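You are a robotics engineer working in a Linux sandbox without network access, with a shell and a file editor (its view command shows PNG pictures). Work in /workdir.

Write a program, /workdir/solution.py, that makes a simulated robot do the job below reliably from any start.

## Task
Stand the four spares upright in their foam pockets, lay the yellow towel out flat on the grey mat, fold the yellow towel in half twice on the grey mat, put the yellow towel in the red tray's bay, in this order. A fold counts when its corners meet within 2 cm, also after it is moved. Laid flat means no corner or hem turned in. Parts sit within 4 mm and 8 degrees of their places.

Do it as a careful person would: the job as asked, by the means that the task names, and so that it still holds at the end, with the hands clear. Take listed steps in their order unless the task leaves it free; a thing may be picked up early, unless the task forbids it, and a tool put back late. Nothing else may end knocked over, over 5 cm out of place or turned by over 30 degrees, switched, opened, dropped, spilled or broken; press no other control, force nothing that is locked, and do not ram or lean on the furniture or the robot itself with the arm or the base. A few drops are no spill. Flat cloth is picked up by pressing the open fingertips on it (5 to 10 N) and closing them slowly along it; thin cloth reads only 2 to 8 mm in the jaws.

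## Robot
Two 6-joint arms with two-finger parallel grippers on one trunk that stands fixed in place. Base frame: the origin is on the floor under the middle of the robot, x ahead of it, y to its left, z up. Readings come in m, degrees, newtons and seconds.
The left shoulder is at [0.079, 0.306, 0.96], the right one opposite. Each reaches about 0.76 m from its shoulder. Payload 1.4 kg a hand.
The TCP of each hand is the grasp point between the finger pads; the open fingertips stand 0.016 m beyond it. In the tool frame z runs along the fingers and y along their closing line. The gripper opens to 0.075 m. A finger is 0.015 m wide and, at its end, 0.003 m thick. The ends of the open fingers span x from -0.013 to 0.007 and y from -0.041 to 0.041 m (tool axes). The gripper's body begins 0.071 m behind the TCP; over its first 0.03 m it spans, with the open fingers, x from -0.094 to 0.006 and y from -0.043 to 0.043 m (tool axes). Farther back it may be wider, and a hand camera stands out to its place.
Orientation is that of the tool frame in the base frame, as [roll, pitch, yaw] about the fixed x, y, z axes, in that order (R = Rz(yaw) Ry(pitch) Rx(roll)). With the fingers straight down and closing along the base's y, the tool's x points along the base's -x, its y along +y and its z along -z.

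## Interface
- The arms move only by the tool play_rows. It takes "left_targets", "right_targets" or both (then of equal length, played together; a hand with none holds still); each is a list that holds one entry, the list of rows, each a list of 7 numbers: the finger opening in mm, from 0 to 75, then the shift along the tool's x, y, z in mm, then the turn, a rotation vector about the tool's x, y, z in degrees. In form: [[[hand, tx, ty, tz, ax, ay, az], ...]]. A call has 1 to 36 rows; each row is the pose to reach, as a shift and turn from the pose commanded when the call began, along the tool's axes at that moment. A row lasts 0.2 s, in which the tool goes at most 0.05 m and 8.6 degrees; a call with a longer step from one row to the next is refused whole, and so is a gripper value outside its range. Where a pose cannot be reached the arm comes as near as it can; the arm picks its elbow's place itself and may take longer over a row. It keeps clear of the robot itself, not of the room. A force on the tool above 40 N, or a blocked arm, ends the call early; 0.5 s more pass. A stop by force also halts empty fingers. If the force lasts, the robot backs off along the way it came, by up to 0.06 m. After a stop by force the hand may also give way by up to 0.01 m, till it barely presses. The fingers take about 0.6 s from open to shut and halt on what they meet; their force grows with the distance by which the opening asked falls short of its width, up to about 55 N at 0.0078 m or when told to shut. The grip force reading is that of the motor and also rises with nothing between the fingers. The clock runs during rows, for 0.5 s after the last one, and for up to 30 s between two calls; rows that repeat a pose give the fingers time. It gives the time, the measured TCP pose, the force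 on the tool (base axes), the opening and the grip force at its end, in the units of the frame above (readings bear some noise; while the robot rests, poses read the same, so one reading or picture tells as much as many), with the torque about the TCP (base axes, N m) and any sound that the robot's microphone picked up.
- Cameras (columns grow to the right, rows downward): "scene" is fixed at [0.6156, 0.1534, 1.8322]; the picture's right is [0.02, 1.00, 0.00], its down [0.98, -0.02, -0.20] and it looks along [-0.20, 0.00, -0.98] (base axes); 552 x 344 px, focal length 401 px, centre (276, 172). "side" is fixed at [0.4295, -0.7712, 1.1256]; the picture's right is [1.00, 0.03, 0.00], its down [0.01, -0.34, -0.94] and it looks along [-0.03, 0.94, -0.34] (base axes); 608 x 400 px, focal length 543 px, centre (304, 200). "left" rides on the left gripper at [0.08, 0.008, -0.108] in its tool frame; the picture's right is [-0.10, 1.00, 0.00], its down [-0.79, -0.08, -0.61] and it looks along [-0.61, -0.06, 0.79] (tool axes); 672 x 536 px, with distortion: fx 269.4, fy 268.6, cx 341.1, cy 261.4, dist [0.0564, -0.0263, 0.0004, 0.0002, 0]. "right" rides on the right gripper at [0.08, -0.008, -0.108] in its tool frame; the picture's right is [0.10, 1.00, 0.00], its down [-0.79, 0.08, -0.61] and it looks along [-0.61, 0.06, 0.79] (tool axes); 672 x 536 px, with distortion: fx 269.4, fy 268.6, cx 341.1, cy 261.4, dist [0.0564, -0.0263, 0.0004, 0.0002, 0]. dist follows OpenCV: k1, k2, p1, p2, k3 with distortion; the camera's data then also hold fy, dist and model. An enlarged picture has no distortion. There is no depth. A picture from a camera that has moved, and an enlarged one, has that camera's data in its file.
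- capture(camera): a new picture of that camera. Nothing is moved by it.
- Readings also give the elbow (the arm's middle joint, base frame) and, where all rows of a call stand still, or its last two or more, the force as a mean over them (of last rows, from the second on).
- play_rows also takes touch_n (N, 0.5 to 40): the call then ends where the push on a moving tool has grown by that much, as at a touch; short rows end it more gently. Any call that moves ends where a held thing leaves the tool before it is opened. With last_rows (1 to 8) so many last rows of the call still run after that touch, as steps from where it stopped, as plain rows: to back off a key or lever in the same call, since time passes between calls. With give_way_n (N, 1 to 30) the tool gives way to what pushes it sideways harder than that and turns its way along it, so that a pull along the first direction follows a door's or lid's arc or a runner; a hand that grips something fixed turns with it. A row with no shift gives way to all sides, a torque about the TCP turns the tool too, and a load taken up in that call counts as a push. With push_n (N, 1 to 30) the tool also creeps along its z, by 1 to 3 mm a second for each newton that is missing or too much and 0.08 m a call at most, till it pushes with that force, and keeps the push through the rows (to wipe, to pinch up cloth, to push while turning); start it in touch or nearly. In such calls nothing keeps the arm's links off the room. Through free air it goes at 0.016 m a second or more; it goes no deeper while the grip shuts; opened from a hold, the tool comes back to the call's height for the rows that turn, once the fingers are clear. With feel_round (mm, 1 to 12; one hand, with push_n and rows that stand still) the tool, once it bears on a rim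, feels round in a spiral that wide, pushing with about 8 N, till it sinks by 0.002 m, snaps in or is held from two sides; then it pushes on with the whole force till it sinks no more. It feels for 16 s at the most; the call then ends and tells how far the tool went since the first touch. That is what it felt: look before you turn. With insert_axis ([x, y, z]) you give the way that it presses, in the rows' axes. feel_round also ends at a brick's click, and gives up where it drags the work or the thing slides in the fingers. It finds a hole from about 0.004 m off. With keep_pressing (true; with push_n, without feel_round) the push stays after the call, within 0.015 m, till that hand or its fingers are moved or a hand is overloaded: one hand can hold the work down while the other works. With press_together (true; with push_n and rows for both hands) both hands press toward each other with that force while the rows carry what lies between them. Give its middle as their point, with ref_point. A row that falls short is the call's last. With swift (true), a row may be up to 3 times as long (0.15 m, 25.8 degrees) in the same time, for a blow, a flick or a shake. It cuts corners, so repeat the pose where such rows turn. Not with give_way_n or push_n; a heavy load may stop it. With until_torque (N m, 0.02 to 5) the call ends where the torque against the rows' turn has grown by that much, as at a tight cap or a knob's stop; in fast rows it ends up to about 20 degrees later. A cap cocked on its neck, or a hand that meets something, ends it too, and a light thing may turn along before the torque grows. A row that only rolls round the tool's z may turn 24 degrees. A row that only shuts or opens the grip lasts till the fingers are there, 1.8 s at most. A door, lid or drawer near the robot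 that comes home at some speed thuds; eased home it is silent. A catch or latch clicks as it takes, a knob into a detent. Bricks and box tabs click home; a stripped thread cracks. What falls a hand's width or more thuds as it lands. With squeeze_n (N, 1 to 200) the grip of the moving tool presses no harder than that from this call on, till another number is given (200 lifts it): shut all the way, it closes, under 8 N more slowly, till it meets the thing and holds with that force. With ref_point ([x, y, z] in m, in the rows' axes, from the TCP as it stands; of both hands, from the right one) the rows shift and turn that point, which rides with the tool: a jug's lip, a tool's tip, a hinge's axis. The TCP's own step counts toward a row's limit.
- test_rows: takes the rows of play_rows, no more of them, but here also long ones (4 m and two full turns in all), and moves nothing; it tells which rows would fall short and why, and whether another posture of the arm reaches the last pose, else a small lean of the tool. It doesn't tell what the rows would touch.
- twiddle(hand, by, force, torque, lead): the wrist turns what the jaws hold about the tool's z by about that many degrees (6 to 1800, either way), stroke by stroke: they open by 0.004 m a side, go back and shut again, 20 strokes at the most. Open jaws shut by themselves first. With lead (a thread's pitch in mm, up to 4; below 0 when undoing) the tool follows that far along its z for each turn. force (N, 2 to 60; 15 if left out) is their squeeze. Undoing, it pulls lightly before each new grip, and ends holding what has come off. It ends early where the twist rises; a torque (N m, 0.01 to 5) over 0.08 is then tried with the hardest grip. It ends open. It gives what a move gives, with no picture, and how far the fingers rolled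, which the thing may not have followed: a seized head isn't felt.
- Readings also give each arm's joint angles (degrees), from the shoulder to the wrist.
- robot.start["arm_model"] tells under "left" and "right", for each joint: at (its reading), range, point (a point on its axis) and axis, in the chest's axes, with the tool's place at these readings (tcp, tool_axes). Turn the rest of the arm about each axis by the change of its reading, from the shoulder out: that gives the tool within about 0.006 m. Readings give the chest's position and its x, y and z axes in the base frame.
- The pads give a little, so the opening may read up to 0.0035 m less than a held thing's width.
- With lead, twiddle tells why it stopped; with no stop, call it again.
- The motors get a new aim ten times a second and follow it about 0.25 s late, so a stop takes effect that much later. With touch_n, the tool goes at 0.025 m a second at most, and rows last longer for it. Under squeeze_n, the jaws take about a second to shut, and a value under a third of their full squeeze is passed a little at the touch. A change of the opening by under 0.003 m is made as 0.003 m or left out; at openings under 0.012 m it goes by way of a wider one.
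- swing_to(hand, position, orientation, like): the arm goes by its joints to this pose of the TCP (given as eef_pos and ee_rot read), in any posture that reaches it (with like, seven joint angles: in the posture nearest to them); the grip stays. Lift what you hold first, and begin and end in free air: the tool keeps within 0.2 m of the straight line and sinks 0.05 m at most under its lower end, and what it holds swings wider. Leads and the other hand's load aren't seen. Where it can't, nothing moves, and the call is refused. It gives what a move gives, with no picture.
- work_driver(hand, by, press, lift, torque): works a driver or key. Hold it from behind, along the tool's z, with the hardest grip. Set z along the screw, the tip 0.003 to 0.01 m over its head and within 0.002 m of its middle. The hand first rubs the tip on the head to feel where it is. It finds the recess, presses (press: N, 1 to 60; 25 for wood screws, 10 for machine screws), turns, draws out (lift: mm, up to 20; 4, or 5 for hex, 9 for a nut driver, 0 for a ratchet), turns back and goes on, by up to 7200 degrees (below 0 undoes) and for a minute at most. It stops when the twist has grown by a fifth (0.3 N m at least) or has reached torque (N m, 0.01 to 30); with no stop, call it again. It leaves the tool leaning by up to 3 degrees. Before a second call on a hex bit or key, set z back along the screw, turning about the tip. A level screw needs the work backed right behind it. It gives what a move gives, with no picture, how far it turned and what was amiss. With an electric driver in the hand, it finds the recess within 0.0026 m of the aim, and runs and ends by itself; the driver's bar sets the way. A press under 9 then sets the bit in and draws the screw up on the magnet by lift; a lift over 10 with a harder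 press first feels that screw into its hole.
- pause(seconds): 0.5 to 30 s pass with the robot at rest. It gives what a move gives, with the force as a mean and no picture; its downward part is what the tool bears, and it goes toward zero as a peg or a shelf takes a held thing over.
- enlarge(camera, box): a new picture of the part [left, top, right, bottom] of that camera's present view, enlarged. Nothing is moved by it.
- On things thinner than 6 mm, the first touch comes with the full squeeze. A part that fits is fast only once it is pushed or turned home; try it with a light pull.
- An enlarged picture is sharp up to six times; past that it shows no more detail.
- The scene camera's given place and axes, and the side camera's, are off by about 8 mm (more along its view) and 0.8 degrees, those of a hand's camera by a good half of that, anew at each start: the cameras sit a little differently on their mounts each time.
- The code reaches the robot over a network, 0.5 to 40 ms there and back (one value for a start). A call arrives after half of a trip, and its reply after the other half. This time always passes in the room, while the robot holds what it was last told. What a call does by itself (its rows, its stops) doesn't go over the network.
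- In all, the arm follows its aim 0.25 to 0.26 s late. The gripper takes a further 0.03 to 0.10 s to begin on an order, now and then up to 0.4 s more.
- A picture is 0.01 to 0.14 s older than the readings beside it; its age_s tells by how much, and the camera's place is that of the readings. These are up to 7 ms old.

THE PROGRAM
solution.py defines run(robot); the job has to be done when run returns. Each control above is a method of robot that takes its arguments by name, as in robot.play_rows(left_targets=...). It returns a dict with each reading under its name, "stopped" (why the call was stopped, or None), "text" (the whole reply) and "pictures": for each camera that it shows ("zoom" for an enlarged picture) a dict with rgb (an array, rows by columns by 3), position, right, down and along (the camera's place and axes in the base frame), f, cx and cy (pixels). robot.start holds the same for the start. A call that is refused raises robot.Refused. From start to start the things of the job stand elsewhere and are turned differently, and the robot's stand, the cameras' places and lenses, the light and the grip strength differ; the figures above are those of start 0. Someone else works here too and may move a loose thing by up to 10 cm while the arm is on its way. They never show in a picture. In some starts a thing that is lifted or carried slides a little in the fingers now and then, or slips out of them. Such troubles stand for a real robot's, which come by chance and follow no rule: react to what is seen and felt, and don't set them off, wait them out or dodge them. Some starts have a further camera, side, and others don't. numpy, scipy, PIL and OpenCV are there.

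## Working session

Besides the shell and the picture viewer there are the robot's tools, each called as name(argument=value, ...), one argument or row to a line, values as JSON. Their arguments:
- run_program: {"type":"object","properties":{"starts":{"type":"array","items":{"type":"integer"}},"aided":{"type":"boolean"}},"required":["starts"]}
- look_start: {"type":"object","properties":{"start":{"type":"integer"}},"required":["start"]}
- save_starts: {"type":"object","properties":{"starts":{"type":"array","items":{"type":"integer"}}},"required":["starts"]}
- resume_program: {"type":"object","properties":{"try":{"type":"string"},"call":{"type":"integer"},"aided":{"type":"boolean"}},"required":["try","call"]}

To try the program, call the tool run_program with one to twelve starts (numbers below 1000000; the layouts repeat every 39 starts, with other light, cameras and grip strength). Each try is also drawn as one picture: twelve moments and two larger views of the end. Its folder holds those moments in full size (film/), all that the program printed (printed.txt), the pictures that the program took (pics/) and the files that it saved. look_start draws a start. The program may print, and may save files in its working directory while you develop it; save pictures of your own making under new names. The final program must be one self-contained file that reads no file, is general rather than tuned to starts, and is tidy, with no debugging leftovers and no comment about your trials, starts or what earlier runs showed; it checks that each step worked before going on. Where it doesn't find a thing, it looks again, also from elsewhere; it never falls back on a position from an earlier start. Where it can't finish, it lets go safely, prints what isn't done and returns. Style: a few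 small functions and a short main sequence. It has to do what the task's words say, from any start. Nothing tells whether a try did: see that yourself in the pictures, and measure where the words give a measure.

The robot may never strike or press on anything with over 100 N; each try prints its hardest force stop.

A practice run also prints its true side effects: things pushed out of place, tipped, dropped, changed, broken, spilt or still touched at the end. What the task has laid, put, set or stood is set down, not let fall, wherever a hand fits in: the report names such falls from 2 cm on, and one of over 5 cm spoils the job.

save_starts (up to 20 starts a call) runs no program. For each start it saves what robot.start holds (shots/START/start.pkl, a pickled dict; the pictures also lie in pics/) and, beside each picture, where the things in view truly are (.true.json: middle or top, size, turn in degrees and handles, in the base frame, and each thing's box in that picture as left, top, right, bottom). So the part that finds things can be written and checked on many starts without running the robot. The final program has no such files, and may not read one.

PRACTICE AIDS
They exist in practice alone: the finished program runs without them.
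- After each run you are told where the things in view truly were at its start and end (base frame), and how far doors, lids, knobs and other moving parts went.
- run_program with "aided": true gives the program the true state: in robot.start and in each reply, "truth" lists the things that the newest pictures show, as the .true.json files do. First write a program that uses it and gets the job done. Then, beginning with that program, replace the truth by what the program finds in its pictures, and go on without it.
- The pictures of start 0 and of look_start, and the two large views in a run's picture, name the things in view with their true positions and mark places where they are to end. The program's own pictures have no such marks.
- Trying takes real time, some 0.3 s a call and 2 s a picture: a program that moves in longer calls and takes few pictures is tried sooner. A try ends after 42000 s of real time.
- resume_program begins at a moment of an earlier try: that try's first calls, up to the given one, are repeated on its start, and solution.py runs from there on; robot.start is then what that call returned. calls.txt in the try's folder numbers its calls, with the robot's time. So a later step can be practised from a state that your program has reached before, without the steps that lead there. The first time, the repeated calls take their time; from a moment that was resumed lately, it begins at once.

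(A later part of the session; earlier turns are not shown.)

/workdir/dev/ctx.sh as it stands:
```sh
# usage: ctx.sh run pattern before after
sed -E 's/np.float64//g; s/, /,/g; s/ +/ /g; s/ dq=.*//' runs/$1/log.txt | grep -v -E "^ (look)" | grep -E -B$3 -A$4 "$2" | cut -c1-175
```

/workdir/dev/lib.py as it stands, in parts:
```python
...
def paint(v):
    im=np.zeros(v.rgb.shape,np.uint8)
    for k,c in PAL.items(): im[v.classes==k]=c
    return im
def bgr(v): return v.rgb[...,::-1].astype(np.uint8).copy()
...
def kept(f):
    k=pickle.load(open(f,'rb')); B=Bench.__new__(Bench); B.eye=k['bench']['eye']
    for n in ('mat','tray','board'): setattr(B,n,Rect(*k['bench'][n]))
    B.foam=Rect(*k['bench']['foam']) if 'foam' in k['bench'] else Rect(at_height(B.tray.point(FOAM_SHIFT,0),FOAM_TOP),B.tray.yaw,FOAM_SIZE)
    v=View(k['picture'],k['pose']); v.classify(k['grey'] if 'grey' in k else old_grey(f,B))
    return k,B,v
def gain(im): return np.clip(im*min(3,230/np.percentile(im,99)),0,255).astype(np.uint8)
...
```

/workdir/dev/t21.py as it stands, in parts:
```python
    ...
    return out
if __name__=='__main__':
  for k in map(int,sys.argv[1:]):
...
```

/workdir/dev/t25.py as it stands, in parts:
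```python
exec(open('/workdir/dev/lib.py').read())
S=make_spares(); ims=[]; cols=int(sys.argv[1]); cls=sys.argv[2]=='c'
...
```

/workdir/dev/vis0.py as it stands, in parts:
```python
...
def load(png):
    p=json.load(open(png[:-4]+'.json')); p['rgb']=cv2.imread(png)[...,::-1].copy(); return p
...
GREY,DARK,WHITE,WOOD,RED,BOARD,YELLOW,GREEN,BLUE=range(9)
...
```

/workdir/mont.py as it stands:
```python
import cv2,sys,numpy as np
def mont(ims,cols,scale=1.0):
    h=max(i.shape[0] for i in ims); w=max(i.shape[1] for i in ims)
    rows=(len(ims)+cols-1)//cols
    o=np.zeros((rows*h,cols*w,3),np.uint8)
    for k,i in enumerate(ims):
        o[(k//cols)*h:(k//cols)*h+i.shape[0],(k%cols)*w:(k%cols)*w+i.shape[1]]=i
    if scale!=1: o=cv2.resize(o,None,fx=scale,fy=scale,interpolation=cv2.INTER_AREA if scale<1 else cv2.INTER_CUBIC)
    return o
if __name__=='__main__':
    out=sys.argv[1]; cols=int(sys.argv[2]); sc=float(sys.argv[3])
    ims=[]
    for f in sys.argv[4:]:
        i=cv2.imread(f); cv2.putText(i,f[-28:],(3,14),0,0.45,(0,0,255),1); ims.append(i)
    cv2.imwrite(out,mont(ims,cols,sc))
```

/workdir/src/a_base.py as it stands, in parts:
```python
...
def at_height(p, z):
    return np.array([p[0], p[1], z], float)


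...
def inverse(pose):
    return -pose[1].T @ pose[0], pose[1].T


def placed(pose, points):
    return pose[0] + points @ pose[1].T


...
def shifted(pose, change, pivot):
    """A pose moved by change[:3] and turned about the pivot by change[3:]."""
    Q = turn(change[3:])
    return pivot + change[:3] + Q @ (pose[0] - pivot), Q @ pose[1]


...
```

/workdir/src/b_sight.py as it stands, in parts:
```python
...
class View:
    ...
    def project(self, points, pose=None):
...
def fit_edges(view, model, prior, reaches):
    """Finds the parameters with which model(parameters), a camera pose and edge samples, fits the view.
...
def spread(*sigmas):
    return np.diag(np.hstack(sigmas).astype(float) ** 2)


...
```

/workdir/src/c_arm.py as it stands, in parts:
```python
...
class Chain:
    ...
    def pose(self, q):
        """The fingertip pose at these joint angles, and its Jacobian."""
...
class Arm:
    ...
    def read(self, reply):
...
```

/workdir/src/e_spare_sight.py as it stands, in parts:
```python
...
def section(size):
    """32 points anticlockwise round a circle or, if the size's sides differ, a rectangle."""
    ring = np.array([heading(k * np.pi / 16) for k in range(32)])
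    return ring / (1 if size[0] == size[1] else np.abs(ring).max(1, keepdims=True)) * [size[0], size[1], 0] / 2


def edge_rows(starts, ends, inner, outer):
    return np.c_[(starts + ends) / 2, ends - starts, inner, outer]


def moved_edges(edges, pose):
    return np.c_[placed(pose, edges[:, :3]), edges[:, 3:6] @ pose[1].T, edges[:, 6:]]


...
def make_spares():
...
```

```bash
cd /workdir; cat > dev/t26.py <<'EOF'
import pickle,numpy as np,sys
np.set_printoptions(precision=2,suppress=True,linewidth=200,floatmode='fixed',sign=' ')
KP=np.array([80,80,80,10,10,10.])
D=pickle.load(open('runs/016_start1/data.pkl','rb'))
for d in D[:50]:
    r=d['right']; tau=np.degrees(r['J'].T@r['F']/KP)
    print(f"{d['tag']:6s}{d['off'][0]:5.1f} lag",d['off']-r['q'],'tau',tau)
for k in (1,2,9,12,14,19):
  D=pickle.load(open(f'runs/016_start{k}/data.pkl','rb')); n=len(D)//2
  for h in ('left','right'):
    for P in (D[:n],D[n:]):
        L=np.array([d['off']-d[h]['q'] for d in P])*[1,1,-1,1,1,1]; dn=L[16:18].mean(0); up=L[31:38].mean(0)
        print(k,h[0],'f',(up-dn)/2,'b',(up+dn)/2*[1,1,-1,1,1,1],'dith',(L[47]+L[49])/2*[1,1,-1,1,1,1])
EOF
python3 dev/t26.py
```

```text
ramp   -3.0 lag [-0.51 -0.94  0.76 -0.93 -1.01 -0.97] tau [-0.02 -0.28 -0.98 -5.11 -0.19  0.44]
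ramp    2.0 lag [ 0.66  0.82 -0.91  0.80  1.17  0.81] tau [-0.02  0.39  1.05  4.84  0.29 -0.62]
wait    2.0 lag [ 0.68  0.90 -0.94  0.54  0.93  0.63] tau [-0.13  0.33  0.88  4.10  1.00 -0.75]
wait    2.0 lag [ 0.66  0.85 -0.86  0.51  0.93  0.61] tau [-0.09  0.41  0.88  3.51  0.53 -0.40]
down    1.7 lag [ 0.37  0.53 -0.51  0.18  0.63  0.31] tau [-0.25  0.08  0.60  3.82  1.42 -0.61]
down    1.4 lag [ 0.12  0.23 -0.19 -0.01  0.38  0.07] tau [ 0.03 -0.06  0.14  1.54 -0.26 -0.08]
down    1.1 lag [-0.16 -0.08  0.15 -0.33  0.08 -0.21] tau [ 0.09  0.06  0.16  0.85 -0.46  0.05]
down    0.8 lag [-0.23 -0.35  0.39 -0.57 -0.12 -0.48] tau [-0.04 -0.03 -0.33 -2.13  0.06  0.18]
down    0.5 lag [-0.40 -0.67  0.70 -0.64 -0.41 -0.35] tau [ 0.18 -0.29 -0.77 -3.63 -1.09  0.50]
down    0.2 lag [-0.62 -0.95  0.97 -0.80 -0.65 -0.38] tau [ 0.12 -0.12 -0.62 -3.81 -0.88  0.68]
down   -0.1 lag [-0.40 -1.07  0.76 -0.60 -0.80 -0.35] tau [ 0.22 -0.13 -0.76 -4.74 -1.14  0.75]
down   -0.4 lag [-0.46 -0.93  0.53 -0.43 -0.70 -0.31] tau [ 0.02 -0.20 -0.87 -4.78 -0.17  0.46]
down   -0.7 lag [-0.50 -0.99  0.65 -0.51 -0.79 -0.55] tau [ 0.14 -0.27 -0.86 -4.44 -1.05  0.90]
down   -1.0 lag [-0.39 -1.01  0.69 -0.61 -0.74 -0.54] tau [ 0.07 -0.26 -0.85 -4.47 -0.78  0.89]
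down   -1.3 lag [-0.51 -0.88  0.63 -0.65 -0.73 -0.66] tau [ 0.13 -0.08 -0.70 -4.69 -0.82  0.63]
down   -1.6 lag [-0.68 -0.99  0.91 -0.84 -0.81 -0.83] tau [ 0.08 -0.07 -0.51 -3.06 -0.71  0.62]
down   -1.9 lag [-0.52 -0.93  0.74 -0.71 -0.79 -0.87] tau [ 0.08 -0.23 -0.78 -4.14 -0.39  0.52]
down   -2.2 lag [-0.48 -1.07  0.80 -0.72 -0.73 -0.43] tau [ 0.07 -0.11 -0.75 -4.92 -0.53  0.49]
up     -1.9 lag [-0.23 -0.74  0.52 -0.38 -0.46 -0.08] tau [ 0.07 -0.11 -0.81 -5.33 -0.48  0.65]
up     -1.6 lag [-0.08 -0.45  0.21 -0.06 -0.16  0.16] tau [-0.14 -0.17 -0.53 -2.63  0.57 -0.04]
up     -1.3 lag [ 0.14 -0.17 -0.07  0.20  0.04  0.39] tau [-0.02 -0.12 -0.32 -1.81 -0.02  0.02]
up     -1.0 lag [ 0.32  0.09 -0.38  0.44  0.28  0.57] tau [-0.13  0.03  0.25  1.47  0.86 -0.62]
up     -0.7 lag [ 0.59  0.41 -0.68  0.72  0.58  0.84] tau [-0.06  0.01  0.16  1.00  0.36 -0.35]
up     -0.4 lag [ 0.34  0.73 -0.94  0.82  0.70  0.29] tau [-0.11  0.20  0.63  2.87  0.67 -0.53]
up     -0.1 lag [ 0.31  1.00 -1.24  0.86  0.78  0.46] tau [-0.05  0.17  0.47  2.12  0.49 -0.51]
up      0.2 lag [ 0.54  1.19 -1.37  0.68  0.80  0.69] tau [-0.02  0.34  0.96  4.64  0.11 -0.58]
up      0.5 lag [ 0.47  1.07 -1.31  0.67  0.91  0.62] tau [-0.18  0.38  1.10  5.11  1.53 -0.98]
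up      0.8 lag [ 0.77  1.26 -1.47  0.68  1.09  0.92] tau [-0.14  0.37  1.09  5.48  1.06 -0.73]
up      1.1 lag [ 0.47  0.79 -1.27  0.64  0.87  0.82] tau [-0.15  0.33  1.04  5.24  1.20 -0.86]
up      1.4 lag [ 0.81  1.00 -1.26  0.68  1.08  1.06] tau [-0.02  0.08  0.70  4.71 -0.17 -0.50]
up      1.7 lag [ 0.62  0.79 -1.21  0.60  0.84  0.87] tau [-0.15  0.36  1.07  5.16  1.42 -0.99]
up      2.0 lag [ 0.55  0.91 -1.15  0.80  0.79  0.89] tau [-0.04  0.28  0.90  4.56  0.30 -0.54]
fine    2.1 lag [ 0.62  0.75 -0.89  0.54  0.79  0.57] tau [-0.07  0.25  0.87  4.59  0.62 -0.91]
fine    2.2 lag [ 0.68  0.85 -0.97  0.57  0.80  0.52] tau [-0.08  0.35  1.00  4.70  0.65 -0.61]
fine    2.3 lag [ 0.67  0.70 -1.01  0.64  0.88  0.51] tau [-0.18  0.35  0.91  4.00  1.30 -0.68]
fine    2.4 lag [ 0.72  0.78 -1.06  0.67  0.89  0.56] tau [-0.02  0.53  1.33  5.89  0.16 -0.50]
fine    2.5 lag [ 0.82  0.86 -1.13  0.77  0.99  0.67] tau [-0.04  0.37  1.00  4.88  0.52 -0.62]
fine    2.6 lag [ 0.79  0.70 -0.91  0.54  0.98  0.64] tau [-0.05  0.33  0.85  3.87  0.15 -0.72]
jump   -1.0 lag [-0.54 -1.72  1.47 -1.41 -1.33 -1.29] tau [ 0.16 -0.21 -0.52 -2.18 -1.44  0.72]
wait   -1.0 lag [-0.37 -1.57  1.40 -0.94 -0.68 -0.52] tau [-0.03 -0.30 -0.82 -3.91  0.14  0.46]
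jump    2.5 lag [ 0.65  0.61 -0.81  0.78  1.17  0.89] tau [-0.20  0.34  0.78  3.14  1.48 -0.91]
wait    2.5 lag [ 0.46  0.72 -0.89  0.51  0.62  0.50] tau [ 0.01  0.45  1.13  4.96 -0.01 -0.59]
slow   -1.0 lag [-0.42 -1.50  1.27 -0.91 -0.77 -0.77] tau [ 0.01 -0.18 -0.64 -3.34 -0.35  0.68]
slow    2.5 lag [ 0.56  0.91 -1.08  0.66  0.99  0.71] tau [ 0.10  0.32  1.03  5.26 -0.03 -0.88]
fast   -3.0 lag [-0.41 -0.99  0.93 -1.30 -1.46 -1.06] tau [ 0.02 -0.22 -0.79 -4.05 -0.52  0.61]
fast    3.0 lag [ 0.29  0.95 -1.19  1.52  1.37  1.33] tau [-0.07  0.46  0.98  3.87  0.45 -0.46]
ramp    3.0 lag [ 0.75  0.87 -1.06  0.91  0.85  0.89] tau [ 0.04  0.28  0.94  5.11  0.02 -0.60]
dither  0.0 lag [ 0.08 -0.23 -0.24  0.03 -0.30  0.03] tau [-0.02  0.16  0.41  1.80  0.17 -0.09]
ramp   -3.0 lag [-0.45 -1.12  1.20 -1.35 -1.48 -1.00] tau [-0.02 -0.23 -0.88 -4.85 -0.04  0.46]
dither  0.0 lag [ 0.22 -0.27 -0.03 -0.03  0.29  0.17] tau [ 0.00  0.16  0.16 -0.32  0.01 -0.14]
1 l f [ 0.41  0.89  0.79  0.60  0.81  0.67] b [ 0.07 -0.16 -0.17 -0.02  0.02  0.02] dith [ 0.02 -0.17 -0.22  0.02 -0.12  0.03]
1 l f [ 0.42  1.65  1.14  0.82  0.84  0.56] b [ 0.04 -0.45  0.40 -0.38  0.00  0.03] dith [ 0.12 -0.31 -0.09  0.16  0.01  0.12]
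1 r f [ 0.59  0.90  0.89  0.68  0.82  0.64] b [ 0.10 -0.11 -0.12 -0.03  0.06 -0.01] dith [ 0.15 -0.25 -0.13  0.00 -0.01  0.10]
1 r f [ 0.50  1.53  0.92  0.71  0.84  0.60] b [ 0.03 -0.34  0.05 -0.05 -0.06 -0.02] dith [ 0.07 -0.53  0.51 -0.44  0.03  0.02]
2 l f [ 0.68  1.15  1.11  0.79  0.90  0.79] b [-0.09 -0.13 -0.25  0.12 -0.10 -0.04] dith [-0.11 -0.09 -0.35  0.09 -0.15 -0.06]
2 l f [ 0.58  1.58  0.71  0.67  0.81  0.78] b [-0.01 -0.47  0.16 -0.11 -0.12 -0.06] dith [ 0.00 -0.16 -0.90  0.39 -0.20 -0.05]
2 r f [ 0.53  1.10  1.18  0.89  0.77  0.76] b [-0.07 -0.10 -0.23 -0.08 -0.02 -0.14] dith [ 0.05 -0.17 -0.22 -0.07  0.08 -0.10]
2 r f [ 0.52  1.59  1.24  0.97  0.76  0.69] b [ 0.02 -0.08 -0.36  0.13 -0.04  0.03] dith [-0.04 -0.31 -0.13 -0.06  0.04 -0.04]
9 l f [ 0.53  1.18  1.03  0.85  0.59  0.79] b [ 0.09 -0.17 -0.03 -0.10  0.10  0.05] dith [ 0.15 -0.13 -0.06  0.02 -0.03  0.10]
9 l f [ 0.50  1.68  0.97  0.85  0.59  0.74] b [ 0.03 -0.32  0.10 -0.14 -0.03 -0.02] dith [ 0.09 -0.36 -0.13  0.04  0.03 -0.06]
9 r f [ 0.49  1.04  0.98  0.65  0.67  0.60] b [ 0.02 -0.09 -0.14 -0.11 -0.06  0.12] dith [ 0.05 -0.09  0.01 -0.16 -0.06  0.00]
9 r f [ 0.45  1.72  0.98  0.71  0.68  0.61] b [ 0.01 -0.46  0.24 -0.31 -0.04 -0.09] dith [ 0.08 -0.10  0.10 -0.11 -0.11 -0.02]
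12 l f [ 0.48  0.94  0.87  0.51  0.79  0.78] b [-0.00 -0.01 -0.27  0.07 -0.08 -0.06] dith [-0.02 -0.04 -0.16  0.11 -0.06 -0.07]
12 l f [ 0.55  1.65  1.02  0.61  0.88  0.74] b [-0.03 -0.49  0.27 -0.24 -0.01  0.01] dith [-0.06 -0.11 -0.39  0.18 -0.09  0.09]
12 r f [ 0.61  1.10  1.00  0.64  0.89  0.82] b [-0.16 -0.12 -0.29  0.15 -0.17 -0.20] dith [-0.02 -0.17 -0.09  0.08 -0.03  0.08]
12 r f [ 0.59  1.74  1.12  0.73  0.81  0.74] b [-0.07 -0.24 -0.02 -0.10 -0.04 -0.16] dith [ 0.06 -0.68  0.08 -0.01 -0.06  0.01]
14 l f [ 0.57  1.12  1.07  0.75  0.81  0.66] b [ 0.01 -0.17 -0.15  0.00  0.05  0.04] dith [ 0.10 -0.28 -0.03 -0.13  0.00  0.10]
14 l f [ 0.55  1.30  0.36  0.30  0.80  0.55] b [ 0.03  0.05 -0.44  0.19  0.05  0.03] dith [ 0.01  0.23 -0.37  0.20 -0.03  0.11]
14 r f [ 0.50  1.03  0.79  0.70  0.81  0.83] b [ 0.06 -0.06 -0.26  0.03  0.09  0.03] dith [ 0.02 -0.02 -0.35  0.14 -0.01  0.07]
14 r f [ 0.50  1.34  0.31  0.45  0.80  0.74] b [ 0.00 -0.12 -0.22  0.09  0.01 -0.01] dith [ 0.05 -0.37  0.01 -0.10 -0.02  0.05]
19 l f [ 0.42  1.05  0.93  0.76  0.59  0.70] b [ 0.01 -0.26 -0.03 -0.11 -0.01 -0.06] dith [-0.05 -0.12 -0.28  0.04 -0.07 -0.00]
19 l f [ 0.43  1.66  0.80  0.67  0.57  0.66] b [ 0.06 -0.46  0.16 -0.13  0.00 -0.01] dith [ 0.06 -0.43  0.25 -0.18 -0.03  0.11]
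19 r f [ 0.41  0.93  0.92  0.67  0.74  0.62] b [-0.02 -0.12 -0.19 -0.04  0.06 -0.01] dith [-0.03 -0.14 -0.24 -0.02 -0.05  0.02]
19 r f [ 0.31  1.77  1.18  0.75  0.69  0.56] b [ 0.08 -0.29 -0.01 -0.14  0.04  0.02] dith [ 0.06 -0.23 -0.29 -0.08 -0.00  0.01]
```

```bash
cd /workdir; cat > dev/t27.py <<'EOF'
exec(open('/workdir/dev/lib.py').read())
S=make_spares()
def line_views(run):
    out=[]
    for d in sorted(glob.glob(f'runs/{run}_start*')):
        last=None
        for l in open(d+'/log.txt'):
            if l.startswith('   view') and 'near' in l: last=int(l.split()[1])
            if l.startswith('   line'): out.append((f'{d}/v{last:03d}_near.pkl',float(l.split()[1])))
    return out
def seg(a,b,inner,outer,n=24):
    P=np.linspace(a,b,n+2)[1:-1]; return np.c_[P,np.tile([*(np.subtract(b,a)/n),inner,outer],(n,1))]
def model_edges(g,eye,which=False):
    a,b,w,hr,ow,dr,hb=np.array([-0.040,0.0445,0.11,0.010,0.005,0,-0.016])+g
    rows=[]
    for s in S:
        r=section(s.size+POCKET_PLAY+dr)+s.pocket*Y; rows.append(edge_rows(r,np.roll(r,-1,0),[DULL]*32,[DULL]*32))
    C=np.array([[a,-w,0],[b,-w,0],[b,w,0],[a,w,0]])
    for i in range(4):
        p,q=C[i],C[(i+1)%4]; facing=(eye-p)@np.cross(q-p,Z)>0; z=(hb if i==1 else hr)*facing
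        rows.append(seg(p+z*Z,q+z*Z,DULL,RED))
    C=np.array([[a-ow,-w-ow,hr],[0.1,-w-ow,hr],[0.1,w+ow,hr],[a-ow,w+ow,hr]])
    for i in (0,2,3):
        p,q=C[i],C[(i+1)%4]; facing=(eye-p)@np.cross(q-p,Z)>0; z=-0.03*facing
        rows.append(seg(p+z*Z,q+z*Z,RED,DULL|WOOD))
    return np.vstack(rows)
if __name__=='__main__':
  G=[];W=[]
  for f,share in line_views('015'):
    if share<0.45: continue
    k,B,v=kept(f); foam=(at_height(B.foam.centre,0.755),B.foam.axes); eye=placed(inverse(foam),v.pose[0])
    for s in S:
        p=k['spares'][s.name]
        if p: cv2.fillConvexPoly(v.classes,cv2.convexHull(np.int32(v.project(placed(p,1.04*s.hull)))),UNSEEN)
    m=lambda x:(v.pose,moved_edges(model_edges(x[6:],eye),shifted(foam,x[:6],foam[0])))
    x,C,ok=fit_edges(v,m,spread([.003]*3,[.006]*3,[.002]*7),(12,8,5,3,2,2)); G.append(x); W.append(1/np.diag(C))
  G=np.array(G); W=np.array(W); print(len(G)); print('median',np.median(G,0)*1000); print('wmean ',(G*W).sum(0)/W.sum(0)*1000); print('mad   ',np.median(np.abs(G-np.median(G,0)),0)*1000); print('sd    ',np.median(W,0)**-.5*1000)
EOF
python3 dev/t27.py
cat > dev/t28.py <<'EOF'
exec(open('/workdir/dev/lib.py').read())
ims=[]
for f in ('015_start1/v007_zoom','015_start22/v140_near','015_start2/v149_zoom'):
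    k,B,v=kept(f'runs/{f}.pkl'); ims+=[cv2.resize(gain(bgr(v)),None,fx=1.3,fy=1.3),cv2.resize(paint(v),None,fx=1.3,fy=1.3,interpolation=0)]
cv2.imwrite('v/a.png',mont(ims,2))
EOF
python3 dev/t28.py
```

```text
57
median [-0.3734 -0.4451  0.9625 -0.9645 -0.5574 -0.331  -2.0732 -2.4631  2.0674 -0.2909 -2.2387  0.1077  0.    ]
wmean  [ 0.0527 -0.2358  1.1953 -1.4625 -0.5172 -0.4231 -2.0896 -2.4207  2.0493 -0.1778 -2.322   0.1085  0.    ]
mad    [0.6543 0.7668 0.5622 0.673  1.2356 2.2579 0.1618 0.0474 0.0357 0.2745 0.2157 0.0267 0.    ]
sd     [0.0995 0.0838 0.1924 2.4728 3.1317 1.2215 0.1971 0.2153 0.2108 0.388  0.1858 0.1041 2.    ]
```

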